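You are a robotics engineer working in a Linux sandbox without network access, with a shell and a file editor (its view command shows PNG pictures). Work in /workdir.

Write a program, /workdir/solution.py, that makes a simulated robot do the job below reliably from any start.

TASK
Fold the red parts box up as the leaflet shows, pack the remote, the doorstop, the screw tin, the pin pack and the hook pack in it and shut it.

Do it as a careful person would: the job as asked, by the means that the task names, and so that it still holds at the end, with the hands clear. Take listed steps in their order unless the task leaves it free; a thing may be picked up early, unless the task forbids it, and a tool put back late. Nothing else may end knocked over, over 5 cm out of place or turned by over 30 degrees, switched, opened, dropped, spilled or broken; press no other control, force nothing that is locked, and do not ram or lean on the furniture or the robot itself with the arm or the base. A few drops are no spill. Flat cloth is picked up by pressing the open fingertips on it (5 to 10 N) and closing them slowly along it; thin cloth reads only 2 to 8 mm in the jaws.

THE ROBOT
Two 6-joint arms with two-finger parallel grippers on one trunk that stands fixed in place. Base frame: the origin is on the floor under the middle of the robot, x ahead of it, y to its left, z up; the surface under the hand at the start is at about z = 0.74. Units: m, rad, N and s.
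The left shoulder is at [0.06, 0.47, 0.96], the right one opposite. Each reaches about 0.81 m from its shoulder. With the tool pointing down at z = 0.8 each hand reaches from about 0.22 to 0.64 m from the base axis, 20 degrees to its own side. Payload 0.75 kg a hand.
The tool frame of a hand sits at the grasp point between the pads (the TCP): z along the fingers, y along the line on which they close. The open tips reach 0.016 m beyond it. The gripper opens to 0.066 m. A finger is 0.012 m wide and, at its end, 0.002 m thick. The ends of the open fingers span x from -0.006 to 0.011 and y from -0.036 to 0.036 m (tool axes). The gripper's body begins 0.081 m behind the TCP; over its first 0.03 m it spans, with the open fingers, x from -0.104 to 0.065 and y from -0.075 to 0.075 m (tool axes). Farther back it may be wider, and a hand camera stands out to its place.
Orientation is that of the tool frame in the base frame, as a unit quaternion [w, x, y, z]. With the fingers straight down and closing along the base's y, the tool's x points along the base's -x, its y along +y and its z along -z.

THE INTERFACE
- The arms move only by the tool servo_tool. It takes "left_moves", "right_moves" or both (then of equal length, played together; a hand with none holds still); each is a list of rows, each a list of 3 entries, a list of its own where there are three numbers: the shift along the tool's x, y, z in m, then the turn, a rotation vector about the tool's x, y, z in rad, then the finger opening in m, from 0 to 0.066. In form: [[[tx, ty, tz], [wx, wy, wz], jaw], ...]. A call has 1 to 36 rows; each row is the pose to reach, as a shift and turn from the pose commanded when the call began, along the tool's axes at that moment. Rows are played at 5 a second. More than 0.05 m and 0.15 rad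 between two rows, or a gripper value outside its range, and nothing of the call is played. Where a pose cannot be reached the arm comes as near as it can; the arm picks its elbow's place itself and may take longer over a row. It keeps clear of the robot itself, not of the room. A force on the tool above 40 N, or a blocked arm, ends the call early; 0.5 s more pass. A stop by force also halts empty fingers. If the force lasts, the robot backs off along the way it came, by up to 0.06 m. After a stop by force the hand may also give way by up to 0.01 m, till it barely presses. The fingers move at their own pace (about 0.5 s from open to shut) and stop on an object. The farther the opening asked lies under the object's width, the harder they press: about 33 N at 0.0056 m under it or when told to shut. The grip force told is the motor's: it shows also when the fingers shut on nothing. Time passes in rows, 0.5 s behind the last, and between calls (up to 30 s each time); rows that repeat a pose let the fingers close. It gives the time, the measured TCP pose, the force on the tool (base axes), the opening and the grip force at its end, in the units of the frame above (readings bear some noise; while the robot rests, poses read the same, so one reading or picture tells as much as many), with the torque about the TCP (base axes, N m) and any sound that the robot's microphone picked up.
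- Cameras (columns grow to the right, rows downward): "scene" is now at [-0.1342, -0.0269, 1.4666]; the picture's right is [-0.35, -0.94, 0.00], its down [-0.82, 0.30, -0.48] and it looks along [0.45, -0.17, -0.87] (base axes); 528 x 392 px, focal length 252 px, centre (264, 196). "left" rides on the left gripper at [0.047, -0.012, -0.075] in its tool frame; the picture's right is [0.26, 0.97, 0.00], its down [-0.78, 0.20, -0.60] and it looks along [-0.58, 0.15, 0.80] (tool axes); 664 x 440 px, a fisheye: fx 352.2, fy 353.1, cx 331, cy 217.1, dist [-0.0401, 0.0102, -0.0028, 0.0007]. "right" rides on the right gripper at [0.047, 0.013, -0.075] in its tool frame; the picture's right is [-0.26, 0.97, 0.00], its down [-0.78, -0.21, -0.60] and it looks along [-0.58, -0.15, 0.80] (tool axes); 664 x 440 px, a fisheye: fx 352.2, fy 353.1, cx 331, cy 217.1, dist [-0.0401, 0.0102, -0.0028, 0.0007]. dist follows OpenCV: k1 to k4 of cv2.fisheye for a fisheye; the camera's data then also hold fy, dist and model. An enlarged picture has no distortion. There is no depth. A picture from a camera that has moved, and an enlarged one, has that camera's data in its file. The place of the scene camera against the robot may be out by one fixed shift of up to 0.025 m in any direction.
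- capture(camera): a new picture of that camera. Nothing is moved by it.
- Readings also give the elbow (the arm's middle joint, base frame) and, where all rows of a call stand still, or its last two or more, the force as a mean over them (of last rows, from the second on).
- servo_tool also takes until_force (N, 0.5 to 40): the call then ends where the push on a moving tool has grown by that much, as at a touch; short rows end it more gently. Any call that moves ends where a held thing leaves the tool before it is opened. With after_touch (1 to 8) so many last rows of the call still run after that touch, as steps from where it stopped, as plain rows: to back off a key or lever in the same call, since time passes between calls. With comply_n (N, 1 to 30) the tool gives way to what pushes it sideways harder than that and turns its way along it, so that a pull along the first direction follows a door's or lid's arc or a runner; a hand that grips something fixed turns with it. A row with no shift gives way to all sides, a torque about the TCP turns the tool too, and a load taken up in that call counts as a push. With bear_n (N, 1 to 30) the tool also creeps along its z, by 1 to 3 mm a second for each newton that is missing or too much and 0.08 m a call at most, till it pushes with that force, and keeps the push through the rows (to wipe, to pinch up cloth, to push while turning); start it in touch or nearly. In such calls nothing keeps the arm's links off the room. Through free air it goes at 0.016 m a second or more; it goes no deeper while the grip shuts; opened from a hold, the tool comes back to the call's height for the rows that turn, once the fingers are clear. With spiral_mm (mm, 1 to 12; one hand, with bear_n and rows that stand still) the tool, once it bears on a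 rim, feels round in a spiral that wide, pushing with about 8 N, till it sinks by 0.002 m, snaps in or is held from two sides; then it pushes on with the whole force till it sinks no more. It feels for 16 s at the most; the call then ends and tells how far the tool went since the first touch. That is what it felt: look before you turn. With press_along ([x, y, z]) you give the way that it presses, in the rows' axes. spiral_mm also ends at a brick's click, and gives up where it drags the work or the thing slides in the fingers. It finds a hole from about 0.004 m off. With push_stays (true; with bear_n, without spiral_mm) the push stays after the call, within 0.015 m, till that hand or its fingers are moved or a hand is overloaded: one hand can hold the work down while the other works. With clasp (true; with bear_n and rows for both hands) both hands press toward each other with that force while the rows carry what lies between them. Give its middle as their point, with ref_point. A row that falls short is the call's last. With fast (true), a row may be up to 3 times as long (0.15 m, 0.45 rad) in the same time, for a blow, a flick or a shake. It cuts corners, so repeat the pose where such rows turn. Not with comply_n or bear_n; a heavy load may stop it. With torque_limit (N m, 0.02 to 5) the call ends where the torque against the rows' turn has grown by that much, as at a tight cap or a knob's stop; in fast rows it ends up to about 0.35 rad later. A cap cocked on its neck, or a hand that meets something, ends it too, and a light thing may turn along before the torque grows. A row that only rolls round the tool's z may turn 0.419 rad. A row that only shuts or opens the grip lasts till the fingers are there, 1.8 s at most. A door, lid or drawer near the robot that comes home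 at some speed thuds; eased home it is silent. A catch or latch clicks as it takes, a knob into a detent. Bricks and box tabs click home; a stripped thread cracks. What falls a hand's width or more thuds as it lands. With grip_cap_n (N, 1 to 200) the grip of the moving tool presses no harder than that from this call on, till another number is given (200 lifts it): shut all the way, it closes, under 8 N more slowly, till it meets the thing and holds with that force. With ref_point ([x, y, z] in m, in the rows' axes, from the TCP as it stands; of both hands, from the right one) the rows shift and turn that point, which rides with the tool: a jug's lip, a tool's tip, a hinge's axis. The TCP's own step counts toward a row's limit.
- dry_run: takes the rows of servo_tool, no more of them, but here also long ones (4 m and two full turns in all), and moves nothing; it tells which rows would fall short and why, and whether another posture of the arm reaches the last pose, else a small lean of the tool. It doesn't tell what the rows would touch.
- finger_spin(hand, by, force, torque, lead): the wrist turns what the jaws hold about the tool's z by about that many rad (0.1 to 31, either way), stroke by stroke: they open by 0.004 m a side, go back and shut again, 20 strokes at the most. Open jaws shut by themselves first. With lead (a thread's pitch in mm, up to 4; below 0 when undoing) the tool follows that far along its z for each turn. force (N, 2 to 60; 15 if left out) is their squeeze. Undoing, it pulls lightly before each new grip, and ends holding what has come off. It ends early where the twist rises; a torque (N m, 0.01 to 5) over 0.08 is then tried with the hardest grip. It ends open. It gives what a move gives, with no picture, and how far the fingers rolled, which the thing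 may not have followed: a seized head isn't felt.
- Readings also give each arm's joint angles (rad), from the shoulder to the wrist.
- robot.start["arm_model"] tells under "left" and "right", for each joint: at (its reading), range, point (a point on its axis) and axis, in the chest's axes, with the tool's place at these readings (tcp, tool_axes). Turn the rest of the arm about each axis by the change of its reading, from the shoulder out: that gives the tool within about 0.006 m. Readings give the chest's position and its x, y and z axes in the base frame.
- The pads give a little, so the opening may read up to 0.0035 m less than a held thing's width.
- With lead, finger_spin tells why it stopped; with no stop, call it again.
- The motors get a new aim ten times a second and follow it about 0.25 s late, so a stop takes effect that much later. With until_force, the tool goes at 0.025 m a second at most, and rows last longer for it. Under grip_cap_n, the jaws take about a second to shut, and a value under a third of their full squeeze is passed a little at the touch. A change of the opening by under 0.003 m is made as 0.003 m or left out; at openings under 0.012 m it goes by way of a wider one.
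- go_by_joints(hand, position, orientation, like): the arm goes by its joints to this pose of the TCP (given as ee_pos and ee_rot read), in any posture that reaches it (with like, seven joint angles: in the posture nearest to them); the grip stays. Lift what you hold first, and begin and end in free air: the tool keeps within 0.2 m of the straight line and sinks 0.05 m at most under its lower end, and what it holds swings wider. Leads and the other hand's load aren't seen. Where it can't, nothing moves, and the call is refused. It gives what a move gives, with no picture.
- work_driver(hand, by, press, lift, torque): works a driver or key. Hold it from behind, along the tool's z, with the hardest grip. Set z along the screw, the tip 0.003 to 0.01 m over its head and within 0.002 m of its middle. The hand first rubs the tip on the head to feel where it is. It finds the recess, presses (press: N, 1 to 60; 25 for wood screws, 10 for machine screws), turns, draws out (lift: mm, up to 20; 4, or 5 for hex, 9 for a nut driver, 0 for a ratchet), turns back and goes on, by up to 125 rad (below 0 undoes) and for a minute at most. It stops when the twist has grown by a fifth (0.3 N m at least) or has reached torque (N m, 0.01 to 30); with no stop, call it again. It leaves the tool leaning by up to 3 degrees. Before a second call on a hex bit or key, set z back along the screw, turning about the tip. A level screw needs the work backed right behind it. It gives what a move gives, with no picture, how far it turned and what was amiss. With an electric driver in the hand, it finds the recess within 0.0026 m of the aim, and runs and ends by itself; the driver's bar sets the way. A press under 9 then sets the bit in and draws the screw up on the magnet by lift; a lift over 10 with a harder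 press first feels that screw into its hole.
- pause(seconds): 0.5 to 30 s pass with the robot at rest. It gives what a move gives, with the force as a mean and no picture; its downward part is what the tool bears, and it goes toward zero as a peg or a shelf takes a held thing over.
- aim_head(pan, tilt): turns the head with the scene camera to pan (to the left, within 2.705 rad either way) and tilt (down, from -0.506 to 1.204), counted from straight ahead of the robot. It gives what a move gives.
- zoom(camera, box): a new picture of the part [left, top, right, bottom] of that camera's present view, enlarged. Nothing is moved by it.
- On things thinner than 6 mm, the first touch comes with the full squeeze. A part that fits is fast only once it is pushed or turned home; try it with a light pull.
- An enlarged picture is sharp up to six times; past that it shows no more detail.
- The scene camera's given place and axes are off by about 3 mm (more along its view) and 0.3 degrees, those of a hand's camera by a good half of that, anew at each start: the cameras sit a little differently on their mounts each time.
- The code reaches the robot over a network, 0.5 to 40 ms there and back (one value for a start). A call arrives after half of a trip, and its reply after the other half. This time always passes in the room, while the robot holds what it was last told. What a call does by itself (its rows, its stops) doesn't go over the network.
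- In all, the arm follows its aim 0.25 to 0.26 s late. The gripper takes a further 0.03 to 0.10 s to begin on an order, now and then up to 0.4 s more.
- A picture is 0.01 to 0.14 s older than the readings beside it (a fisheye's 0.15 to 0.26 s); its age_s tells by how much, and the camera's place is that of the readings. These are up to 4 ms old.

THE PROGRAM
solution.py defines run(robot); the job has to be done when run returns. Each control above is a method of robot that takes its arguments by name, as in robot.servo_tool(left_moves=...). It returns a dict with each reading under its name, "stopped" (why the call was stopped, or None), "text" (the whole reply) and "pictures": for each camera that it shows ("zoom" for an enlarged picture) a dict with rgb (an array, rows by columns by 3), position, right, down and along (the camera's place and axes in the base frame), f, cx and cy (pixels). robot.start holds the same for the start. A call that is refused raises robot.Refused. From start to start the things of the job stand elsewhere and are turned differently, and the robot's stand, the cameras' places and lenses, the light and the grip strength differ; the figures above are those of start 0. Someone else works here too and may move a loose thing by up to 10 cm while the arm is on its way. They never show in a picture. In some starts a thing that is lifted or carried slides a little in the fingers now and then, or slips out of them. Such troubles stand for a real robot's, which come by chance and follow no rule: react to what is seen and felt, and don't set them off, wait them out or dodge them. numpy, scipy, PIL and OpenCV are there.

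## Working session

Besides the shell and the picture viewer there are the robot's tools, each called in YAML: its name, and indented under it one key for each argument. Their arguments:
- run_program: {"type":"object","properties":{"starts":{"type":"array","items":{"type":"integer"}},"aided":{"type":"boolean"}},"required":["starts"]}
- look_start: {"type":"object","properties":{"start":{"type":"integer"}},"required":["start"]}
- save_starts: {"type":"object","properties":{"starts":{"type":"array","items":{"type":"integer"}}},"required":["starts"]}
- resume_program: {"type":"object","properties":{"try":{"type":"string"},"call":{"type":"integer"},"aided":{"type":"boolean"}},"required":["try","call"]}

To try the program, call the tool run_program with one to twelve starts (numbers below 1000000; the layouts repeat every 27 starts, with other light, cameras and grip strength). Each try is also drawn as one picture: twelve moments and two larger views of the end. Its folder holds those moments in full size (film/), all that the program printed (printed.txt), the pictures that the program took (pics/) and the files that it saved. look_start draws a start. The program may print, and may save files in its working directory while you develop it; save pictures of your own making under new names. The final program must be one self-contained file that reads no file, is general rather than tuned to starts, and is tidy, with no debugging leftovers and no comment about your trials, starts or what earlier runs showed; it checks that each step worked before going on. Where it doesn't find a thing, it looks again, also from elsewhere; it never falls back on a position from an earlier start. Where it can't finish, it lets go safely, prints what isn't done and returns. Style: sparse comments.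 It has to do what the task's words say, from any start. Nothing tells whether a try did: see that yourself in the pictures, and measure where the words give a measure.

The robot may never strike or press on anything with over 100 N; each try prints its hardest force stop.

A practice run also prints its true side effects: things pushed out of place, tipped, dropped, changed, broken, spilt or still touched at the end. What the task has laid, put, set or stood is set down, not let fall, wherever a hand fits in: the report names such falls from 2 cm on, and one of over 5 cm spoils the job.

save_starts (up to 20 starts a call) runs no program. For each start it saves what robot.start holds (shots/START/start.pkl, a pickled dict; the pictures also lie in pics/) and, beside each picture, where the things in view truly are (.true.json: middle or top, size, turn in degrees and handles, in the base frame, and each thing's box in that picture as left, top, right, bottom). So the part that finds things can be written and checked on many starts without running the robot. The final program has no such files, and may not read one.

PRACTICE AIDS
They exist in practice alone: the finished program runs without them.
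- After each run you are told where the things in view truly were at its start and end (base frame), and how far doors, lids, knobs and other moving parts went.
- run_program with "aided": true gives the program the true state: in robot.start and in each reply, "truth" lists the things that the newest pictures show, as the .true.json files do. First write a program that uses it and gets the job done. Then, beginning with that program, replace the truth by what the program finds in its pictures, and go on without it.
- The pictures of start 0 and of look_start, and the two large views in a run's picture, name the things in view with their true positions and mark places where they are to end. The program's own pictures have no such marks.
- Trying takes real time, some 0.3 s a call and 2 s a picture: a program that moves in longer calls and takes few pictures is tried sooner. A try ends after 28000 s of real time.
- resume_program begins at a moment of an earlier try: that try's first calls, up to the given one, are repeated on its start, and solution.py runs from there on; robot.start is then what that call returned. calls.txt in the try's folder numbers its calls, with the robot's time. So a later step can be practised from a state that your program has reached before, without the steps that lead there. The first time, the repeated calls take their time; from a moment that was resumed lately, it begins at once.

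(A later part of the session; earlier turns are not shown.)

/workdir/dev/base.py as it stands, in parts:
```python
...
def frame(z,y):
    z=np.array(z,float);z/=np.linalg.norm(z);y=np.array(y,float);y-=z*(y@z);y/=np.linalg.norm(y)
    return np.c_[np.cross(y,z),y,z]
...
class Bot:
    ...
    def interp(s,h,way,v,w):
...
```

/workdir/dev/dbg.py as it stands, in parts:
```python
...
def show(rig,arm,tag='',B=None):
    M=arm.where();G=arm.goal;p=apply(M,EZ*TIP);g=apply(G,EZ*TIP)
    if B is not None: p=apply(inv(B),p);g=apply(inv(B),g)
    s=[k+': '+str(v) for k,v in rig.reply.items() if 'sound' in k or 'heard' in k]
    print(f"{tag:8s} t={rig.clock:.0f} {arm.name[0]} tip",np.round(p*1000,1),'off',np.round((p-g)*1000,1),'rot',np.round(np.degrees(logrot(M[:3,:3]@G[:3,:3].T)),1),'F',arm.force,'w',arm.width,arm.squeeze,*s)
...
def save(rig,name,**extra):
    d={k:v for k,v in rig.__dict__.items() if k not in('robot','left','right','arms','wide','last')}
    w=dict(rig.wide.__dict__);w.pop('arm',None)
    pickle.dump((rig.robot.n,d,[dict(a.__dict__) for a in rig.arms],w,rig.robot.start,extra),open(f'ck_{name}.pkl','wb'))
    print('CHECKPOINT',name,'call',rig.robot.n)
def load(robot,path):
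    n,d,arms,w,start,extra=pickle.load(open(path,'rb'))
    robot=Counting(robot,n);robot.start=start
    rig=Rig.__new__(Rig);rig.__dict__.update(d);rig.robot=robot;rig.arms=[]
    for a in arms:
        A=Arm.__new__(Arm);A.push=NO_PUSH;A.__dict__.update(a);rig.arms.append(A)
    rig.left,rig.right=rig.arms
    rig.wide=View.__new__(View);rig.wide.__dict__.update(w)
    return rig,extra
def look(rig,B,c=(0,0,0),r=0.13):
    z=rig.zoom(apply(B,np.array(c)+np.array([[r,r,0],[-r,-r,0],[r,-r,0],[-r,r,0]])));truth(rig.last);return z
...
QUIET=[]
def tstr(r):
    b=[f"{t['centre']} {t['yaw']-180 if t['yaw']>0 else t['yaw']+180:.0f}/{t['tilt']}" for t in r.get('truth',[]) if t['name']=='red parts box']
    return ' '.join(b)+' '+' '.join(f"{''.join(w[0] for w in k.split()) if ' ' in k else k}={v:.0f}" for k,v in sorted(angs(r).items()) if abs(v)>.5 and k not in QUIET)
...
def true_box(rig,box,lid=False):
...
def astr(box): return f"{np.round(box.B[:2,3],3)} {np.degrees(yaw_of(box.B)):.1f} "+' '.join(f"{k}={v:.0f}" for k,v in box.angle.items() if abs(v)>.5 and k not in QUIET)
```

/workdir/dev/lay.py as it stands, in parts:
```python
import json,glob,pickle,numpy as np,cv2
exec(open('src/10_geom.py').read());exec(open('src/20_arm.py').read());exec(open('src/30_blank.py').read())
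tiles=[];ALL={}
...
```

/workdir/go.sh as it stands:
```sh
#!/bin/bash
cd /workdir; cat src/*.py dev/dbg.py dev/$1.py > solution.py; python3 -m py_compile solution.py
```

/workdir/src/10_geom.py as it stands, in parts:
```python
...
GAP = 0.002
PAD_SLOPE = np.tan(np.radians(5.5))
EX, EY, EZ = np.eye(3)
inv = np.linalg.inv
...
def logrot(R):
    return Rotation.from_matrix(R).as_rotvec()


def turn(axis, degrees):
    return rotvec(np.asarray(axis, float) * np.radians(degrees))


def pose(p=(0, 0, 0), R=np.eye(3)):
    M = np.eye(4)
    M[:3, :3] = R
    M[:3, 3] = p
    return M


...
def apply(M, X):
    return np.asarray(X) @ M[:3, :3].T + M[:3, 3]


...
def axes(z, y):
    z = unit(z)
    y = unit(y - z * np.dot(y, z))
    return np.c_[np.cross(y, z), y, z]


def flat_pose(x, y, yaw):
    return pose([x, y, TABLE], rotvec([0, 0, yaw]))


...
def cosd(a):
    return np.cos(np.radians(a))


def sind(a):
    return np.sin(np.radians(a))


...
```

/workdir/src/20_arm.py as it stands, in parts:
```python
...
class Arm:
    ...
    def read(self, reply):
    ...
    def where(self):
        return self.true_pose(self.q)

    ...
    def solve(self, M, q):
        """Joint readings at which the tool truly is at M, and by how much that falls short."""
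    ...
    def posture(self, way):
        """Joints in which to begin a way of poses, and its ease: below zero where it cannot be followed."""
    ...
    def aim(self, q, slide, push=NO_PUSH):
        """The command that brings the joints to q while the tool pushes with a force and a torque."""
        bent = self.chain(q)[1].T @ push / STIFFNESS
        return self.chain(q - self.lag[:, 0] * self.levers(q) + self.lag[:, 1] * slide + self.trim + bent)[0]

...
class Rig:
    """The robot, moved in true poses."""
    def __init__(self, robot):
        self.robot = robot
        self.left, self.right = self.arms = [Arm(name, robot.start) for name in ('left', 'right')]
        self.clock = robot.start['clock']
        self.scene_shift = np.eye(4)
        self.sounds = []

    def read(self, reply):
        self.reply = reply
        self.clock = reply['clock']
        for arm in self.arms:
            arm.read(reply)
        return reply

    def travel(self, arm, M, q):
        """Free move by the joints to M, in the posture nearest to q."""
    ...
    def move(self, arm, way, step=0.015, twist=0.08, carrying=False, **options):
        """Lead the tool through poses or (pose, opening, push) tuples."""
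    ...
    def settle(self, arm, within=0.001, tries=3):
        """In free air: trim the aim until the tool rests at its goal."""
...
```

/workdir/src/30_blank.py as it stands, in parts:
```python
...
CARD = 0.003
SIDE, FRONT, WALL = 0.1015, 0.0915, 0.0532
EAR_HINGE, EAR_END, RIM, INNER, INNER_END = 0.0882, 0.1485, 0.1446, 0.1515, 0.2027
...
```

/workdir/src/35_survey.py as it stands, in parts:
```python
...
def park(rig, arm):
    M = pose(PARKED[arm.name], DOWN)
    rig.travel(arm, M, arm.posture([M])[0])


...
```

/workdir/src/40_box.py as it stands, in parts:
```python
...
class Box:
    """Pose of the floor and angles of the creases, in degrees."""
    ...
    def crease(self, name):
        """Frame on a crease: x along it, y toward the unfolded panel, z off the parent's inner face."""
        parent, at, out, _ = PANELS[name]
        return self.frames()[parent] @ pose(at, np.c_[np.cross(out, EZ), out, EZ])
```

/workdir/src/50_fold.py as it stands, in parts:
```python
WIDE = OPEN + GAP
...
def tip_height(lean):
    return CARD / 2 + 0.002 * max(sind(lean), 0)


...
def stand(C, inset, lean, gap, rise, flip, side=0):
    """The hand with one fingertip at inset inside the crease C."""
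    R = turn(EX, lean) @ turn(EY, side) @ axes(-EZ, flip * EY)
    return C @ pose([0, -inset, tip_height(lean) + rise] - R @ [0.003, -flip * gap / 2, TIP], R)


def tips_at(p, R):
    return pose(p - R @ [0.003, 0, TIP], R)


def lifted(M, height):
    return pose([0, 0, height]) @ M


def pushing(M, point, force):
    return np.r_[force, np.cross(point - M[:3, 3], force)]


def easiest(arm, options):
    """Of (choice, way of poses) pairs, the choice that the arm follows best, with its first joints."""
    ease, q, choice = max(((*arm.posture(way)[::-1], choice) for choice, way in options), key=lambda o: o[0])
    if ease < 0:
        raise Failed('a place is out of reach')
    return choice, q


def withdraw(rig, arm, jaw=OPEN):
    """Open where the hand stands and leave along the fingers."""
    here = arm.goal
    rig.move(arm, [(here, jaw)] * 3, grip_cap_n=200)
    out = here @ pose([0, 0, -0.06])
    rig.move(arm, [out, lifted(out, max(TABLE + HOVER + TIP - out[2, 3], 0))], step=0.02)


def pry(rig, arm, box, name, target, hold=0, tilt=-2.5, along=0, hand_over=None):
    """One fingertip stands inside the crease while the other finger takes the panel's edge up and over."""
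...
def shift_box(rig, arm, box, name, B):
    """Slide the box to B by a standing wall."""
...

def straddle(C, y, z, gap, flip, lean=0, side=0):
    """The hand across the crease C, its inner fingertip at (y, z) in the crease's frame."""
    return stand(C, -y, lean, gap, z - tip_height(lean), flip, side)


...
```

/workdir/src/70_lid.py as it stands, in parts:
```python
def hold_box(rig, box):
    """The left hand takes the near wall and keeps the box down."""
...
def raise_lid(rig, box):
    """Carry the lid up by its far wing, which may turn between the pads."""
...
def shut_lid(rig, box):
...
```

```bash
cd /workdir && cut -c1-240 runs/047_start4/printed.txt | head -40; echo; cut -c1-240 runs/048_start4/printed.txt | head -14; python3 - <<'E'
import pickle
d=pickle.load(open('/workdir/dev/all_truth.pkl','rb'))
print(type(d), list(d)[:3])
t=d[4] if isinstance(d,dict) else d[4]
for k in (t if isinstance(t,list) else t.values()): print(k)
E
```

```text
light                  anchor [ 2.  -8.6 21.9] rot [-0.2 -0.2 -0. ] Fz 11.3 w 0.0087 9.0 | [0.396, -0.159, 0.741] 0/0 far=88 front=90 inner=120 near=88 top=60
CHECKPOINT moved call 336
10 0.23768500751561206
over     t=641 l tip [-65.2  -0.9  64.3] off [-0.2  0.2  0.9] rot [-0.1 -0.2  0. ] F [ 1.5 -1.7  3.6] w 0.0025 0.1
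5        t=643 l tip [-65.8   0.3  57.4] off [-0.8  1.3 -0.1] rot [0.3 0.1 0.1] F [-1.9  3.4 10.8] w 0.0022 0.0
[0.396, -0.159, 0.741] 0/0 far=88 front=90 inner=119 near=88 top=60
12       t=646 l tip [-66.    0.3  57.3] off [-1.   1.3 -0.2] rot [0.3 0.  0.1] F [-2.4  4.8 17.1] w 0.002 0.0
[0.396, -0.159, 0.741] 0/0 far=88 front=90 inner=119 near=88 top=61
20       t=648 l tip [-66.6   0.3  57. ] off [-1.6  1.3 -0.5] rot [0.3 0.1 0. ] F [ 1.9 -6.2 23.5] w 0.0014 0.0
[0.396, -0.159, 0.742] 0/0 far=88 front=90 inner=117 near=88 top=62
26       t=650 l tip [-66.7  -0.   56.2] off [-1.7  1.  -1.3] rot [0.2 0.  0.2] F [ 3.  -5.4 28.1] w 0.0011 0.0
[0.396, -0.159, 0.742] 0/0 far=88 front=90 inner=111 near=88 top=69
31       t=652 l tip [-67.    0.4  55.5] off [-2.   1.4 -2. ] rot [0.3 0.1 0.2] F [ 2.2 -6.7 30.4] w 0.0008 0.1
[0.396, -0.159, 0.742] 0/0 back=-1 far=89 front=90 inner=103 near=89 top=78
NOTE 344 heard: click, click ['heard']
36       t=654 l tip [-67.5   1.5  55.1] off [-2.5  2.5 -2.4] rot [0.6 0.2 0.2] F [ 0.6 -1.2 35.3] w 0.0003 0.1 heard: click, click
[0.395, -0.159, 0.743] 0/1 back=-1 far=89 front=90 inner=100 near=89 top=81
   TRUTH box [0.395, -0.159, 0.743] yaw 180.0 tilt 1; right front ear=90; inner wall=100; front wall=90; wall top=81; left side=89; right side=89; left back ear=89; right back ear=90; back wall=-1
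open                   anchor [ -1.3 -20.1  11.7] rot [-0.8  0.2 -0. ] Fz -4.9 w 0.03 0.1 | [0.395, -0.159, 0.744] 0/2 back=-2 far=89 front=90 inner=97 lid=-1 near=89 nfe=90 top=83
open                   anchor [ -1.8 -38.4  12.2] rot [-0.9  0.3 -0. ] Fz -5.1 w 0.0661 0.1 | [0.395, -0.159, 0.744] 0/2 back=-2 far=89 front=90 inner=97 lid=-1 near=89 nfe=90 top=83
   TRUTH box [0.395, -0.159, 0.744] yaw 180.0 tilt 2; right front ear=90; inner wall=97; front wall=90; wall top=83; left side=89; right side=89; left back ear=89; right back ear=90; back wall=-2; lid=-1

20       t=645 l tip [-67.6  -1.5  57.1] off [-2.6  1.5 -0.3] rot [0.4 0.6 0.3] F [-0.2  1.5 23.7] w 0.0017 0.0
[0.396, -0.159, 0.741] 0/0 front=90 inner=116 top=63
slid                   anchor [ 2.5 -8.3 15.5] rot [-0.  -0.5 -0.1] Fz 9.5 w 0.009 6.8 | [0.396, -0.159, 0.742] 0/0 front=90 inner=113 top=66
NOTE 345 heard: click, click ['heard']
27       t=648 l tip [-68.   -1.9  55.4] off [-3.   1.1 -2.1] rot [0.2 0.5 0.2] F [  5.5 -13.9  31. ] w 0.0011 0.1 heard: click, click
[0.396, -0.159, 0.742] 0/0 front=90 inner=100 top=80
NOTE 346 left hand out of reach, approached as far as the arm can: row 6 (row 6: the arm would meet the other arm; short by 0.008 m and 0.0 rad) []
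[ 0.392 -0.159] 0.4 front=90 top=78 inner=101
CHECKPOINT locked call 351
touch                  anchor [ -3.3 -19.9   1.7] rot [-0.1  0.2  0.4] Fz 21.9 w 0.0661 0.0 | [0.397, -0.159, 0.742] 0/0 
pinch -2.5 0 0.0602    anchor [ -3.2 -16.9   1.5] rot [0.  0.3 0.3] Fz 20.5 w 0.0619 12.4 | [0.397, -0.16, 0.742] 0/0 
want 55/36/0.0551      anchor [  0.1 -19.    1.3] rot [-0.9  0.1  0.3] Fz 24.2 w 0.0459 0.0 | [0.397, -0.159, 0.742] 0/0 
left                   anchor [ -2.7 -17.5 121.9] rot [0.  0.5 0.2] Fz -6.7 w 0.065 0.0 | [0.398, -0.157, 0.742] 0/0 
[ 0.393 -0.157] 0.1 
<class 'dict'> [0, 1, 2]
{'name': 'red parts box', 'centre': [0.404, -0.175, 0.741], 'size': [0.203, 0.183, 0.003], 'yaw': 174.0, 'tilt': 0, 'foot_top_z': [0.74, 0.743], 'box': [257, 132, 318, 184]}
{'name': 'remote', 'centre': [0.368, 0.081, 0.749], 'size': [0.04, 0.14, 0.019], 'yaw': 91.0, 'tilt': 0, 'foot_top_z': [0.74, 0.759], 'box': [203, 156, 220, 195]}
{'name': 'red parts box inside', 'top': [0.404, -0.177, 0.743], 'size': [0.176, 0.146], 'yaw': 174.0}
{'name': 'doorstop', 'centre': [0.33, 0.168, 0.751], 'size': [0.09, 0.036, 0.022], 'yaw': -145.0, 'tilt': 0, 'foot_top_z': [0.74, 0.762], 'box': [172, 178, 198, 202]}
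{'name': 'screw tin', 'centre': [0.478, 0.163, 0.75], 'size': [0.05, 0.05, 0.021], 'yaw': -118.0, 'tilt': 0, 'foot_top_z': [0.74, 0.761], 'box': [176, 144, 192, 159]}
{'name': 'pin pack', 'centre': [0.584, 0.048, 0.75], 'size': [0.04, 0.06, 0.02], 'yaw': 72.0, 'tilt': 0, 'foot_top_z': [0.74, 0.76], 'box': [208, 116, 223, 133]}
{'name': 'hook pack', 'centre': [0.697, 0.181, 0.75], 'size': [0.042, 0.066, 0.021], 'yaw': 92.0, 'tilt': 0, 'foot_top_z': [0.74, 0.761], 'box': [172, 102, 184, 116]}
{'name': 'red parts box right side', 'centre': [0.277, -0.162, 0.741], 'moves': 'turns', 'axis': [0.1, 0.99, 0.0], 'pivot': [0.303, -0.165, 0.741], 'now': 0.0, 'shut_open': [90.0, 0.0], 'box': [262, 180, 320, 198]}
{'name': 'red parts box right front ear', 'centre': [0.289, -0.045, 0.741], 'handles': [[0.295, -0.023, 0.741]], 'moves': 'turns', 'axis': [0.99, -0.1, 0.0], 'pivot': [0.285, -0.074, 0.741], 'now': -0.0, 'shut_open': [90.0, 0.0], 'box': [244, 184, 263, 198]}
{'name': 'red parts box front wall', 'centre': [0.416, -0.057, 0.741], 'moves': 'turns', 'axis': [0.99, -0.1, 0.0], 'pivot': [0.414, -0.084, 0.741], 'now': -0.0, 'shut_open': [90.0, 0.0], 'box': [242, 135, 261, 185]}
{'name': 'red parts box right back ear', 'centre': [0.265, -0.279, 0.741], 'handles': [[0.267, -0.302, 0.741]], 'moves': 'turns', 'axis': [-0.99, 0.1, 0.0], 'pivot': [0.268, -0.25, 0.741], 'now': 0.0, 'shut_open': [90.0, 0.0], 'box': [317, 179, 338, 194]}
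{'name': 'red parts box back wall', 'centre': [0.393, -0.293, 0.741], 'moves': 'turns', 'axis': [-0.99, 0.1, 0.0], 'pivot': [0.395, -0.266, 0.741], 'now': -0.0, 'shut_open': [90.0, 0.0], 'box': [308, 131, 334, 180]}
{'name': 'red parts box wall top', 'centre': [0.419, -0.027, 0.741], 'moves': 'turns', 'axis': [0.99, -0.1, 0.0], 'pivot': [0.419, -0.031, 0.741], 'now': -0.0, 'shut_open': [90.0, 0.0], 'box': [241, 136, 244, 184]}
{'name': 'red parts box inner wall', 'centre': [0.422, 0.002, 0.741], 'handles': [[0.424, 0.02, 0.741]], 'moves': 'turns', 'axis': [0.99, -0.1, 0.0], 'pivot': [0.42, -0.024, 0.741], 'now': -0.0, 'shut_open': [90.0, 0.0], 'box': [225, 136, 242, 184]}
{'name': 'red parts box left side', 'centre': [0.532, -0.188, 0.741], 'moves': 'turns', 'axis': [-0.1, -0.99, 0.0], 'pivot': [0.505, -0.185, 0.741], 'now': 0.0, 'shut_open': [90.0, 0.0], 'box': [257, 121, 307, 135]}
{'name': 'red parts box left front ear', 'centre': [0.544, -0.071, 0.741], 'handles': [[0.535, -0.047, 0.741]], 'moves': 'turns', 'axis': [0.99, -0.1, 0.0], 'pivot': [0.541, -0.1, 0.741], 'now': -0.0, 'shut_open': [90.0, 0.0], 'box': [241, 124, 258, 136]}
```

```bash
cd /workdir && cat > /tmp/t1.py <<'E'
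import glob
src=''.join(open(f).read() for f in sorted(glob.glob('/workdir/src/*.py')))+open('/workdir/dev/dbg.py').read()
exec(src)
class Dummy:
    start=None;Refused=Exception
rig,x=load(Dummy(),'/workdir/runs/047_start4/ck_moved.pkl');L,R=rig.arms
for c in ((.385,-.165),(.37,-.165),(.385,-.175)):
  C0=Box(flat_pose(*c,0)).crease('front')
  p=apply(C0,[-0.07,-0.006,0.058])
  print(c,p)
  for tilt in (0,2,4,6,8):
    o=[]
    for side in (6,12,18,24):
        Rm=C0[:3,:3]@turn(EX,-tilt)@turn(EY,-side)@axes(-EZ,EX)
        way=max([[tips_at(p+EZ*rise,Rm@turn(EZ,s)) for rise in (0.04,-0.03,0)] for s in (0,180)],key=lambda w:-w[0][1,0])
        o.append(round(L.posture(way)[1],2))
    print(tilt,o)
E
python3 /tmp/t1.py; ls runs/048_start4/pics | head -50
```

```text
(0.385, -0.165) [ 0.315  -0.0795  0.7995]
0 [np.float64(0.08), np.float64(0.14), np.float64(0.16), np.float64(0.06)]
2 [np.float64(0.13), np.float64(0.18), np.float64(0.14), np.float64(0.04)]
4 [np.float64(0.17), np.float64(0.21), np.float64(0.13), np.float64(0.01)]
6 [np.float64(0.21), np.float64(0.23), np.float64(0.11), np.float64(-0.1)]
8 [np.float64(0.24), np.float64(0.22), np.float64(0.1), np.float64(-0.11)]
(0.37, -0.165) [ 0.3    -0.0795  0.7995]
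0 [np.float64(0.12), np.float64(0.17), np.float64(0.13), np.float64(0.03)]
2 [np.float64(0.17), np.float64(0.21), np.float64(0.11), np.float64(0.01)]
4 [np.float64(0.21), np.float64(0.2), np.float64(0.1), np.float64(-0.11)]
6 [np.float64(0.24), np.float64(0.19), np.float64(0.08), np.float64(-0.1)]
8 [np.float64(0.27), np.float64(0.19), np.float64(0.07), np.float64(-0.11)]
(0.385, -0.175) [ 0.315  -0.0895  0.7995]
0 [np.float64(-0.11), np.float64(0.07), np.float64(0.11), np.float64(0.08)]
2 [np.float64(0.06), np.float64(0.12), np.float64(0.15), np.float64(0.06)]
4 [np.float64(0.11), np.float64(0.16), np.float64(0.14), np.float64(0.03)]
6 [np.float64(0.16), np.float64(0.2), np.float64(0.12), np.float64(0.01)]
8 [np.float64(0.2), np.float64(0.22), np.float64(0.11), np.float64(-0.11)]
391_zoom.json
391_zoom.png
392_zoom.json
392_zoom.png
405_zoom.json
405_zoom.png
406_zoom.json
406_zoom.png
419_zoom.json
419_zoom.png
420_zoom.json
420_zoom.png
432_zoom.json
432_zoom.png
433_zoom.json
433_zoom.png
446_zoom.json
446_zoom.png
447_zoom.json
447_zoom.png
465_zoom.json
465_zoom.png
466_zoom.json
466_zoom.png
474_zoom.json
474_zoom.png
475_zoom.json
475_zoom.png
487_zoom.json
487_zoom.png
488_zoom.json
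488_zoom.png
500_zoom.json
500_zoom.png
501_zoom.json
501_zoom.png
513_zoom.json
513_zoom.png
514_zoom.json
514_zoom.png
525_zoom.json
525_zoom.png
526_zoom.json
526_zoom.png
537_zoom.json
537_zoom.png
538_zoom.json
538_zoom.png
547_zoom.json
547_zoom.png
```

```bash
cd /workdir && python3 - <<'E'
import re
s=open('src/50_fold.py').read()
i=s.index('def straddle(')
open('src/50_fold.py','w').write(s[:i].rstrip()+'\n')
a=open('src/20_arm.py').read()
a=a.replace("        self.sounds = []\n","        self.clicks = 0\n")
a=a.replace("        self.clock = reply['clock']\n        for arm","        self.clock = reply['clock']\n        self.clicks += str(reply.get('heard')).count('click')\n        for arm")
open('src/20_arm.py','w').write(a)
d=open('dev/dbg.py').read()
d=d.replace("rig=Rig.__new__(Rig);rig.__dict__.update(d)","rig=Rig.__new__(Rig);rig.clicks=0;rig.__dict__.update(d)")
open('dev/dbg.py','w').write(d)
E
cat > src/60_front.py <<'E'


def straddle(C, y, z, gap, flip, lean=0, side=0):
    """The hand across the crease C, its inner fingertip at (y, z) in the crease's frame."""
    return stand(C, -y, lean, gap, z - tip_height(lean), flip, side)


def rolled(angle):
    """Where the inner fingertip is and how far the jaws are open when the inner wall points this way."""
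    top = np.interp(angle, [233, 257, 270], [0, 45, 65])
    hinge = np.array([0, RIM - FRONT]) + (INNER - RIM) * np.array([-sind(top), cosd(top)])
    tip = hinge + 0.042 * np.array([cosd(angle), sind(angle)]) + CARD / 2 * np.array([sind(angle), -cosd(angle)])
    across, up = [CARD / 2, RIM - FRONT + (INNER - RIM) * (top < 20)] - tip
    return *tip, max(across - up * PAD_SLOPE, 0.008)


def roll_front(rig, box):
    """The left hand keeps the raised front wall up while the right one regrips, rolls the inner wall in and pinches."""
    left, right = rig.arms
    C = box.crease('front')
    near, far = C @ pose([-0.075, 0, 0]), C @ pose([0.05, 0, 0])
    ways = [[straddle(near, -0.022, z, 0.042, flip, -42, -15) for z in (0.15, 0.075, 0.044)] for flip in (1, -1)]
    (above, over, down), q = easiest(left, [(way, way) for way in ways])
    away = pose(C[:3, :3] @ [-0.03, 0.08, 0.02]) @ above
    rig.travel(left, away, q)

    def hand_over():
        rig.move(left, [(pose(C[:3, :3] @ [0, 0.03, 0.03]) @ over, 0.04), over], grip_cap_n=200)
        rig.settle(left)
        rig.move(left, [down], step=0.005)
    flip = pry(rig, right, box, 'front', 87, along=0.05, hand_over=hand_over)
    y, z, gap = rolled(212)
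    rig.move(right, [straddle(far, y - 0.002, height, WIDE, flip) for height in (0.072, 0.052)], step=0.01)
    rig.move(right, [(straddle(far, y - 0.002, 0.048, gap + 0.004, flip), gap + GAP),
                     (straddle(far, y, z, gap, flip), gap - GAP)], step=0.004)
    rig.move(left, [(left.goal, 0.05), left.goal @ pose([0, 0, -0.08]), away, pose([0, 0.1, 0.03]) @ away], step=0.02)
    way = [(straddle(far, y, z, gap, flip), gap - GAP) for y, z, gap in map(rolled, range(220, 271, 10))]
    rig.move(right, [row for row in way for _ in range(3)] + [(way[-1][0], 0)] * 4, step=0.004)


def press_home(rig, box):
    """While the right hand pinches the rolled wall, the left one presses on its rim till both tabs click."""
    left, right = rig.arms
    M = right.where()
    rig.move(right, [(M, 0, pushing(M, M[:3, 3], -12 * EZ))] * 4, grip_cap_n=8)
    C, before = box.crease('front'), rig.clicks
    for along, inward in ((-0.07, 0.006), (-0.06, 0.004), (-0.07, 0.008)):
        p = apply(C, [along, -inward, 0.058])
        R = [C[:3, :3] @ turn(EX, -tilt) @ turn(EY, -12) @ axes(-EZ, -EX) for tilt in range(0, 13, 2)]
        ways = [[tips_at(p + EZ * rise, R) for rise in (0.04, -0.04, 0)] for R in R]
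        way = next((way for way in ways if left.posture(way)[1] > 0.05), ways[-1])
        print('D405', -way[0][:3, 0], 'z', way[0][:3, 2])
        rig.travel(left, way[0], left.posture(way)[0])
        rig.move(left, [(lifted(way[2], 0.006), 0.003)] * 3, grip_cap_n=200)
        rig.settle(left)
        try:
            for force in (15, 22, 28, 34, 40, 46):
                rig.move(left, [(way[2], 0.003, pushing(way[2], p, -force * EZ))] * 5)
                show(rig, left, f'{force}', C);print(tstr(rig.reply))
                if rig.clicks >= before + 2:
                    break
        except Stopped:
            pass
        rig.move(left, [way[2] @ pose([0, 0, -0.04])])
        if rig.clicks >= before + 2:
            break
    park(rig, left)
    withdraw(rig, right, 0.03)
E
cat > dev/e24.py <<'E'
def raise_wall(rig,box,name,final,enough,hold=4,first=115):
    for k in range(6):
        b=box.angle[name]
        if b>=enough: break
        pry(rig,rig.right,box,name,final if b>45 else first,hold*(b>45),tilt=(-2.5,-2,-3)[k%3])
        true_box(rig,box,True);print(astr(box))
def run(robot):
    rig,x=load(robot,'/workdir/runs/047_start4/ck_moved.pkl');L,R=rig.arms;box=Box(x['B']);true_box(rig,box);flip=x['flip']
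    QUIET.extend(['near back ear','far back ear','near front ear','far front ear','near','far'])
    press_home(rig,box)
    true_box(rig,box,True);print(astr(box))
    save(rig,'locked',B=box.B)
    if box.angle['front']<85: return
    QUIET.extend(['front','top','inner'])
    raise_wall(rig,box,'flap',175,97)
    save(rig,'flap',B=box.B)
    raise_wall(rig,box,'far wing',155,88)
    save(rig,'farwing',B=box.B)
    shift_box(rig,R,box,'front',flat_pose(.40,-.177,np.radians(6)));true_box(rig,box,True);print(astr(box))
    raise_wall(rig,box,'near wing',150,88)
    shift_box(rig,R,box,'front',flat_pose(.39,-.177,np.radians(0)));true_box(rig,box,True);print(astr(box))
    park(rig,R)
    save(rig,'wings',B=box.B,angle=box.angle)
    look(rig,box.B,(0,-.1,0),.26)
    hold_box(rig,box);show(rig,L,'hold',box.B);look(rig,box.B,(0,-.1,0),.26)
    raise_lid(rig,box);true_box(rig,box,True);print(astr(box))
    save(rig,'raised',B=box.B,angle=box.angle)
    shut_lid(rig,box);park(rig,R)
    look(rig,box.B,(0,0,0.03),.15);rig.robot.pause(seconds=10);look(rig,box.B,(0,0,0.03),.15)
E
./go.sh e24
```

```text
(no output)
```

resume_program:
  try: "047_start4"
  call: 336
  aided: true

```text
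start 4: the program crashed; ended at 637 s after 3 calls; force stops 0; side effects: parts box front is still touched; parts box inner is still touched; picture: runs/050_start4/film.png
truly, at the start (base frame, m): red parts box middle [0.404, -0.175, 0.741], turned 174.0 degrees; remote middle [0.368, 0.081, 0.749], turned 91.0 degrees; red parts box inside top [0.404, -0.177, 0.743], turned 174.0 degrees; doorstop middle [0.33, 0.168, 0.751], turned -145.0 degrees; screw tin middle [0.478, 0.163, 0.75], turned -118.0 degrees; pin pack middle [0.584, 0.048, 0.75], turned 72.0 degrees; hook pack middle [0.697, 0.181, 0.75], turned 92.0 degrees; red parts box right side middle [0.277, -0.162, 0.741], turned to 0.0 degrees (shut 90.0, open 0.0); red parts box right front ear middle [0.289, -0.045, 0.741], turned to -0.0 degrees (shut 90.0, open 0.0); red parts box front wall middle [0.416, -0.057, 0.741], turned to -0.0 degrees (shut 90.0, open 0.0); red parts box right back ear middle [0.265, -0.279, 0.741], turned to 0.0 degrees (shut 90.0, open 0.0); red parts box back wall middle [0.393, -0.293, 0.741], turned to -0.0 degrees (shut 90.0, open 0.0); red parts box wall top middle [0.419, -0.027, 0.741], turned to -0.0 degrees (shut 90.0, open 0.0); red parts box inner wall middle [0.422, 0.002, 0.741], turned to -0.0 degrees (shut 90.0, open 0.0); red parts box left side middle [0.532, -0.188, 0.741], turned to 0.0 degrees (shut 90.0, open 0.0); red parts box left front ear middle [0.544, -0.071, 0.741], turned to -0.0 degrees (shut 90.0, open 0.0)
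truly, at the end (base frame, m): red parts box middle [0.396, -0.16, 0.741], turned -180.0 degrees; remote middle [0.368, 0.081, 0.749], turned 91.0 degrees; red parts box inside top [0.396, -0.161, 0.743], turned -180.0 degrees; doorstop middle [0.33, 0.168, 0.751], turned -145.0 degrees; screw tin middle [0.478, 0.163, 0.75], turned -118.0 degrees; pin pack middle [0.584, 0.048, 0.75], turned 72.0 degrees; hook pack middle [0.697, 0.181, 0.75], turned 92.0 degrees; red parts box inner wall middle [0.395, -0.075, 0.772], turned to 119.9 degrees (shut 90.0, open 0.0); red parts box front wall middle [0.395, -0.068, 0.768], turned to 90.5 degrees (shut 90.0, open 0.0); red parts box wall top middle [0.395, -0.072, 0.796], turned to 59.5 degrees (shut 90.0, open 0.0); red parts box left side middle [0.498, -0.159, 0.768], turned to 87.9 degrees (shut 90.0, open 0.0); red parts box left back ear middle [0.469, -0.248, 0.769], turned to 88.9 degrees (shut 90.0, open 0.0); red parts box right side middle [0.293, -0.16, 0.768], turned to 87.9 degrees (shut 90.0, open 0.0); red parts box back wall middle [0.397, -0.278, 0.742], turned to -0.0 degrees (shut 90.0, open 0.0); red parts box right back ear middle [0.323, -0.249, 0.769], turned to 89.8 degrees (shut 90.0, open 0.0); red parts box lid middle [0.397, -0.391, 0.742], turned to 0.0 degrees (shut 90.0, open 0.0)
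truly, parts that move: red parts box right side turns from 90 (shut) to 0 (open) degrees: 0 at the start, 0 to 87.9 on the way, 87.9 at the end; red parts box right front ear turns from 90 (shut) to 0 (open) degrees: -0 at the start, -0 to -0 on the way, -0 at the end; red parts box front wall turns from 90 (shut) to 0 (open) degrees: -0 at the start, -0 to 90.5 on the way, 90.5 at the end; red parts box right back ear turns from 90 (shut) to 0 (open) degrees: 0 at the start, 0 to 89.8 on the way, 89.8 at the end; red parts box back wall turns from 90 (shut) to 0 (open) degrees: -0 at the start, -0 to -0 on the way, -0 at the end; red parts box wall top turns from 90 (shut) to 0 (open) degrees: -0 at the start, -0 to 59.6 on the way, 59.5 at the end; red parts box inner wall turns from 90 (shut) to 0 (open) degrees: -0 at the start, -0 to 119.9 on the way, 119.9 at the end; red parts box left side turns from 90 (shut) to 0 (open) degrees: 0 at the start, 0 to 87.9 on the way, 87.9 at the end
D405 [-0.0078  1.     -0.    ] z [ 0.2079  0.0016 -0.9781]
Traceback (most recent call last):
  File "solution.py", line 1134, in run
    press_home(rig,box)
    ~~~~~~~~~~^^^^^^^^^
  File "solution.py", line 945, in press_home
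    rig.travel(left, way[0], left.posture(way)[0])
    ~~~~~~~~~~^^^^^^^^^^^^^^^^^^^^^^^^^^^^^^^^^^^^
  File "solution.py", line 357, in travel
    self.read(self.robot.go_by_joints(hand=arm.name, position=aim[:3, 3].tolist(), orientation=[w, x, y, z],
              ~~~~~~~~~~~~~~~~~~~~~~~^^^^^^^^^^^^^^^^^^^^^^^^^^^^^^^^^^^^^^^^^^^^^^^^^^^^^^^^^^^^^^^^^^^^^^^
  File "solution.py", line 1057, in g
    s.n+=1;r=f(**kw)
             ~^^^^^^
Refused: it found no way there; nothing moved
```

```bash
cd /workdir && cat > dev/e25.py <<'E'
def dry(rig,arm,way):
    q,_=arm.posture(way);rows=[]
    for M in way:
        q,_=arm.solve(M,q);A=inv(arm.command)@arm.aim(q,np.zeros(6))
        rows.append([A[:3,3].tolist(),logrot(A[:3,:3]).tolist(),0.003])
    r=rig.robot.dry_run(**{arm.name+'_moves':rows})
    return r['text'][:230].replace('\n',' | ')
def run(robot):
    rig,x=load(robot,'/workdir/runs/047_start4/ck_moved.pkl');L,R=rig.arms;box=Box(x['B']);true_box(rig,box);flip=x['flip']
    C=box.crease('front');print('right D405',-R.where()[:3,0],R.where()[:3,3],L.where()[:3,3])
    for along in (-.07,-.085):
      for tilt in (0,4):
        for side in (12,17,22):
            p=apply(C,[along,-.006,.058]);Rm=C[:3,:3] @ turn(EX, -tilt) @ turn(EY, -side) @ axes(-EZ, -EX)
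            way=[tips_at(p+EZ*rise,Rm)@pose([0,0,-b]) for rise,b in ((0,.1),(0,.04),(0,0),(-.04,0))]
            print(along,tilt,side,round(L.posture(way)[1],2),dry(rig,L,way))
E
./go.sh e25
```

```text
(no output)
```

resume_program:
  try: "047_start4"
  call: 336
  aided: true

```text
start 4: the program ran to its end; ended at 636 s after 13 calls; force stops 0; side effects: parts box front is still touched; parts box inner is still touched; picture: runs/051_start4/film.png
truly, at the start (base frame, m): red parts box middle [0.404, -0.175, 0.741], turned 174.0 degrees; remote middle [0.368, 0.081, 0.749], turned 91.0 degrees; red parts box inside top [0.404, -0.177, 0.743], turned 174.0 degrees; doorstop middle [0.33, 0.168, 0.751], turned -145.0 degrees; screw tin middle [0.478, 0.163, 0.75], turned -118.0 degrees; pin pack middle [0.584, 0.048, 0.75], turned 72.0 degrees; hook pack middle [0.697, 0.181, 0.75], turned 92.0 degrees; red parts box right side middle [0.277, -0.162, 0.741], turned to 0.0 degrees (shut 90.0, open 0.0); red parts box right front ear middle [0.289, -0.045, 0.741], turned to -0.0 degrees (shut 90.0, open 0.0); red parts box front wall middle [0.416, -0.057, 0.741], turned to -0.0 degrees (shut 90.0, open 0.0); red parts box right back ear middle [0.265, -0.279, 0.741], turned to 0.0 degrees (shut 90.0, open 0.0); red parts box back wall middle [0.393, -0.293, 0.741], turned to -0.0 degrees (shut 90.0, open 0.0); red parts box wall top middle [0.419, -0.027, 0.741], turned to -0.0 degrees (shut 90.0, open 0.0); red parts box inner wall middle [0.422, 0.002, 0.741], turned to -0.0 degrees (shut 90.0, open 0.0); red parts box left side middle [0.532, -0.188, 0.741], turned to 0.0 degrees (shut 90.0, open 0.0); red parts box left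 front ear middle [0.544, -0.071, 0.741], turned to -0.0 degrees (shut 90.0, open 0.0)
truly, at the end (base frame, m): red parts box middle [0.396, -0.159, 0.741], turned -180.0 degrees; remote middle [0.368, 0.081, 0.749], turned 91.0 degrees; red parts box inside top [0.396, -0.161, 0.743], turned -180.0 degrees; doorstop middle [0.33, 0.168, 0.751], turned -145.0 degrees; screw tin middle [0.478, 0.163, 0.75], turned -118.0 degrees; pin pack middle [0.584, 0.048, 0.75], turned 72.0 degrees; hook pack middle [0.697, 0.181, 0.75], turned 92.0 degrees; red parts box inner wall middle [0.396, -0.074, 0.772], turned to 119.8 degrees (shut 90.0, open 0.0); red parts box front wall middle [0.396, -0.068, 0.768], turned to 90.5 degrees (shut 90.0, open 0.0); red parts box wall top middle [0.396, -0.071, 0.796], turned to 59.6 degrees (shut 90.0, open 0.0); red parts box left side middle [0.499, -0.159, 0.768], turned to 87.9 degrees (shut 90.0, open 0.0); red parts box left back ear middle [0.47, -0.248, 0.769], turned to 89.0 degrees (shut 90.0, open 0.0); red parts box right side middle [0.294, -0.16, 0.768], turned to 87.9 degrees (shut 90.0, open 0.0); red parts box back wall middle [0.397, -0.278, 0.742], turned to 0.0 degrees (shut 90.0, open 0.0); red parts box right back ear middle [0.323, -0.248, 0.769], turned to 89.8 degrees (shut 90.0, open 0.0); red parts box lid middle [0.397, -0.391, 0.742], turned to -0.0 degrees (shut 90.0, open 0.0)
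truly, parts that move: red parts box right side turns from 90 (shut) to 0 (open) degrees: 0 at the start, 0 to 87.9 on the way, 87.9 at the end; red parts box right front ear turns from 90 (shut) to 0 (open) degrees: -0 at the start, -0 to -0 on the way, -0 at the end; red parts box front wall turns from 90 (shut) to 0 (open) degrees: -0 at the start, -0 to 90.5 on the way, 90.5 at the end; red parts box right back ear turns from 90 (shut) to 0 (open) degrees: 0 at the start, 0 to 89.8 on the way, 89.8 at the end; red parts box back wall turns from 90 (shut) to 0 (open) degrees: -0 at the start, -0 to -0 on the way, 0 at the end; red parts box wall top turns from 90 (shut) to 0 (open) degrees: -0 at the start, -0 to 59.6 on the way, 59.6 at the end; red parts box inner wall turns from 90 (shut) to 0 (open) degrees: -0 at the start, -0 to 119.9 on the way, 119.8 at the end; red parts box left side turns from 90 (shut) to 0 (open) degrees: 0 at the start, 0 to 87.9 on the way, 87.9 at the end
right D405 [0.9997 0.0008 0.0243] [ 0.4451 -0.0714  0.7795] [ 0.2756 -0.0035  0.9362]
-0.07 0 12 0.13 left hand would fall short: row 1, 2, 3, 4 (row 1: joint 6 at its end (1 is at the shoulder); short by 0.024 m and 0.593 rad; another posture of the arm reaches the last pose)
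-0.07 0 17 0.16 left hand would fall short: row 1, 2, 3, 4 (row 1: joint 6 at its end (1 is at the shoulder); short by 0.02 m and 0.489 rad; another posture of the arm reaches the last pose)
-0.07 0 22 0.09 left hand would fall short: row 1, 2, 3, 4 (row 1: joint 6 at its end (1 is at the shoulder); short by 0.016 m and 0.401 rad; another posture of the arm reaches the last pose)
-0.07 4 12 0.21 left hand would fall short: row 1, 2, 3, 4 (row 1: joint 6 at its end (1 is at the shoulder); short by 0.022 m and 0.559 rad; another posture of the arm reaches the last pose)
-0.07 4 17 0.14 left hand would fall short: row 1, 2, 3, 4 (row 1: joint 6 at its end (1 is at the shoulder); short by 0.017 m and 0.454 rad; another posture of the arm reaches the last pose)
-0.07 4 22 0.05 left hand would fall short: row 1, 2, 3, 4 (row 1: joint 6 at its end (1 is at the shoulder); short by 0.013 m and 0.349 rad; another posture of the arm reaches the last pose)
-0.085 0 12 0.16 left hand would fall short: row 1, 2, 3, 4 (row 1: joint 6 at its end (1 is at the shoulder); short by 0.023 m and 0.559 rad; another posture of the arm reaches the last pose)
-0.085 0 17 0.14 left hand would fall short: row 1, 2, 3, 4 (row 1: joint 6 at its end (1 is at the shoulder); short by 0.018 m and 0.454 rad; another posture of the arm reaches the last pose)
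-0.085 0 22 0.06 left hand would fall short: row 1, 2, 3, 4 (row 1: joint 6 at its end (1 is at the shoulder); short by 0.015 m and 0.349 rad; another posture of the arm reaches the last pose)
-0.085 4 12 0.2 left hand would fall short: row 1, 2, 3, 4 (row 1: joint 6 at its end (1 is at the shoulder); short by 0.021 m and 0.541 rad; another posture of the arm reaches the last pose)
-0.085 4 17 0.11 left hand would fall short: row 1, 2, 3, 4 (row 1: joint 6 at its end (1 is at the shoulder); short by 0.016 m and 0.419 rad; another posture of the arm reaches the last pose)
-0.085 4 22 0.01 left hand would fall short: row 1, 2, 3, 4 (row 1: joint 6 at its end (1 is at the shoulder); short by 0.011 m and 0.297 rad; another posture of the arm reaches the last pose)
```

```bash
cd /workdir && python3 - <<'E'
s=open('dev/e25.py').read()
s=s.replace("    for along in (-.07,-.085):","""    p=apply(C,[-.07,-.006,.058]);M=tips_at(p+[0,.1,.08],C[:3,:3] @ turn(EY, -12) @ axes(-EZ, -EX));rig.travel(L,M,L.posture([M])[0])
    for along in (-.07,-.085):""")
s=s.replace("((0,.1),(0,.04),(0,0),(-.04,0))","((0,.04),(0,0),(-.04,0))")
open('dev/e25.py','w').write(s)
E
./go.sh e25
```

```text
(no output)
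```

resume_program:
  try: "047_start4"
  call: 336
  aided: true

```text
start 4: the program ran to its end; ended at 640 s after 14 calls; force stops 0; side effects: parts box front is still touched; parts box inner is still touched; picture: runs/052_start4/film.png
truly, at the start (base frame, m): red parts box middle [0.404, -0.175, 0.741], turned 174.0 degrees; remote middle [0.368, 0.081, 0.749], turned 91.0 degrees; red parts box inside top [0.404, -0.177, 0.743], turned 174.0 degrees; doorstop middle [0.33, 0.168, 0.751], turned -145.0 degrees; screw tin middle [0.478, 0.163, 0.75], turned -118.0 degrees; pin pack middle [0.584, 0.048, 0.75], turned 72.0 degrees; hook pack middle [0.697, 0.181, 0.75], turned 92.0 degrees; red parts box right side middle [0.277, -0.162, 0.741], turned to 0.0 degrees (shut 90.0, open 0.0); red parts box right front ear middle [0.289, -0.045, 0.741], turned to -0.0 degrees (shut 90.0, open 0.0); red parts box front wall middle [0.416, -0.057, 0.741], turned to -0.0 degrees (shut 90.0, open 0.0); red parts box right back ear middle [0.265, -0.279, 0.741], turned to 0.0 degrees (shut 90.0, open 0.0); red parts box back wall middle [0.393, -0.293, 0.741], turned to -0.0 degrees (shut 90.0, open 0.0); red parts box wall top middle [0.419, -0.027, 0.741], turned to -0.0 degrees (shut 90.0, open 0.0); red parts box inner wall middle [0.422, 0.002, 0.741], turned to -0.0 degrees (shut 90.0, open 0.0); red parts box left side middle [0.532, -0.188, 0.741], turned to 0.0 degrees (shut 90.0, open 0.0); red parts box left front ear middle [0.544, -0.071, 0.741], turned to -0.0 degrees (shut 90.0, open 0.0)
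truly, at the end (base frame, m): red parts box middle [0.396, -0.159, 0.741], turned -180.0 degrees; remote middle [0.368, 0.081, 0.749], turned 91.0 degrees; red parts box inside top [0.396, -0.161, 0.743], turned -180.0 degrees; doorstop middle [0.33, 0.168, 0.751], turned -145.0 degrees; screw tin middle [0.478, 0.163, 0.75], turned -118.0 degrees; pin pack middle [0.584, 0.048, 0.75], turned 72.0 degrees; hook pack middle [0.697, 0.181, 0.75], turned 92.0 degrees; red parts box inner wall middle [0.396, -0.074, 0.772], turned to 119.7 degrees (shut 90.0, open 0.0); red parts box front wall middle [0.396, -0.068, 0.768], turned to 90.5 degrees (shut 90.0, open 0.0); red parts box wall top middle [0.396, -0.071, 0.796], turned to 59.7 degrees (shut 90.0, open 0.0); red parts box left side middle [0.499, -0.159, 0.768], turned to 87.9 degrees (shut 90.0, open 0.0); red parts box left back ear middle [0.47, -0.248, 0.769], turned to 88.9 degrees (shut 90.0, open 0.0); red parts box right side middle [0.294, -0.16, 0.768], turned to 87.9 degrees (shut 90.0, open 0.0); red parts box back wall middle [0.397, -0.278, 0.742], turned to -0.0 degrees (shut 90.0, open 0.0); red parts box right back ear middle [0.323, -0.248, 0.769], turned to 89.8 degrees (shut 90.0, open 0.0); red parts box lid middle [0.397, -0.391, 0.742], turned to -0.0 degrees (shut 90.0, open 0.0)
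truly, parts that move: red parts box right side turns from 90 (shut) to 0 (open) degrees: 0 at the start, 0 to 87.9 on the way, 87.9 at the end; red parts box right front ear turns from 90 (shut) to 0 (open) degrees: -0 at the start, -0 to -0 on the way, -0 at the end; red parts box front wall turns from 90 (shut) to 0 (open) degrees: -0 at the start, -0 to 90.5 on the way, 90.5 at the end; red parts box right back ear turns from 90 (shut) to 0 (open) degrees: 0 at the start, 0 to 89.8 on the way, 89.8 at the end; red parts box back wall turns from 90 (shut) to 0 (open) degrees: -0 at the start, -0 to -0 on the way, -0 at the end; red parts box wall top turns from 90 (shut) to 0 (open) degrees: -0 at the start, -0 to 59.7 on the way, 59.7 at the end; red parts box inner wall turns from 90 (shut) to 0 (open) degrees: -0 at the start, -0 to 119.9 on the way, 119.7 at the end; red parts box left side turns from 90 (shut) to 0 (open) degrees: 0 at the start, 0 to 87.9 on the way, 87.9 at the end
right D405 [0.9997 0.0008 0.0243] [ 0.4451 -0.0714  0.7795] [ 0.2756 -0.0035  0.9362]
-0.07 0 12 0.13 left hand would fall short: row 1, 2 (row 1: the arm would meet the other arm; short by 0.009 m and 0.0 rad; another posture of the arm reaches the last pose)
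-0.07 0 17 0.16 every row is in reach
-0.07 0 22 0.09 every row is in reach
-0.07 4 12 0.21 every row is in reach
-0.07 4 17 0.14 every row is in reach
-0.07 4 22 0.05 every row is in reach
-0.085 0 12 0.16 every row is in reach
-0.085 0 17 0.14 every row is in reach
-0.085 0 22 0.06 every row is in reach
-0.085 4 12 0.2 every row is in reach
-0.085 4 17 0.11 every row is in reach
-0.085 4 22 0.01 every row is in reach
```

```bash
cd /workdir && python3 - <<'E'
s=open('src/60_front.py').read()
i=s.index("    for along, inward in")
s=s[:i]+'''    for inward in (0.006, 0.004, 0.008):
        p = apply(C, [-0.08, -inward, 0.058])
        ways = [[tips_at(p + step, C[:3, :3] @ turn(EX, -tilt) @ turn(EY, -15) @ axes(-EZ, -EX))
                 for step in ([0, 0.1, 0.08], 0.025 * EZ, -0.04 * EZ, 0 * EZ)] for tilt in range(2, 13, 2)]
        away, above, _, down = way = next((way for way in ways if left.posture(way)[1] > 0.05), ways[-1])
        rig.travel(left, away, left.posture(way)[0])
        rig.move(left, [(above, 0.003)] + [lifted(down, 0.006)] * 3, grip_cap_n=200)
        rig.settle(left)
        try:
            for force in (15, 22, 28, 34, 40, 46):
                rig.move(left, [(down, 0.003, pushing(down, p, -force * EZ))] * 5)
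                show(rig, left, f'{force}', C);print(tstr(rig.reply))
                if rig.clicks >= before + 2:
                    break
        except Stopped:
            pass
        rig.move(left, [above, away], step=0.025)
        if rig.clicks >= before + 2:
            break
    park(rig, left)
    withdraw(rig, right, 0.03)
'''
open('src/60_front.py','w').write(s)
E
./go.sh e24
```

```text
(no output)
```

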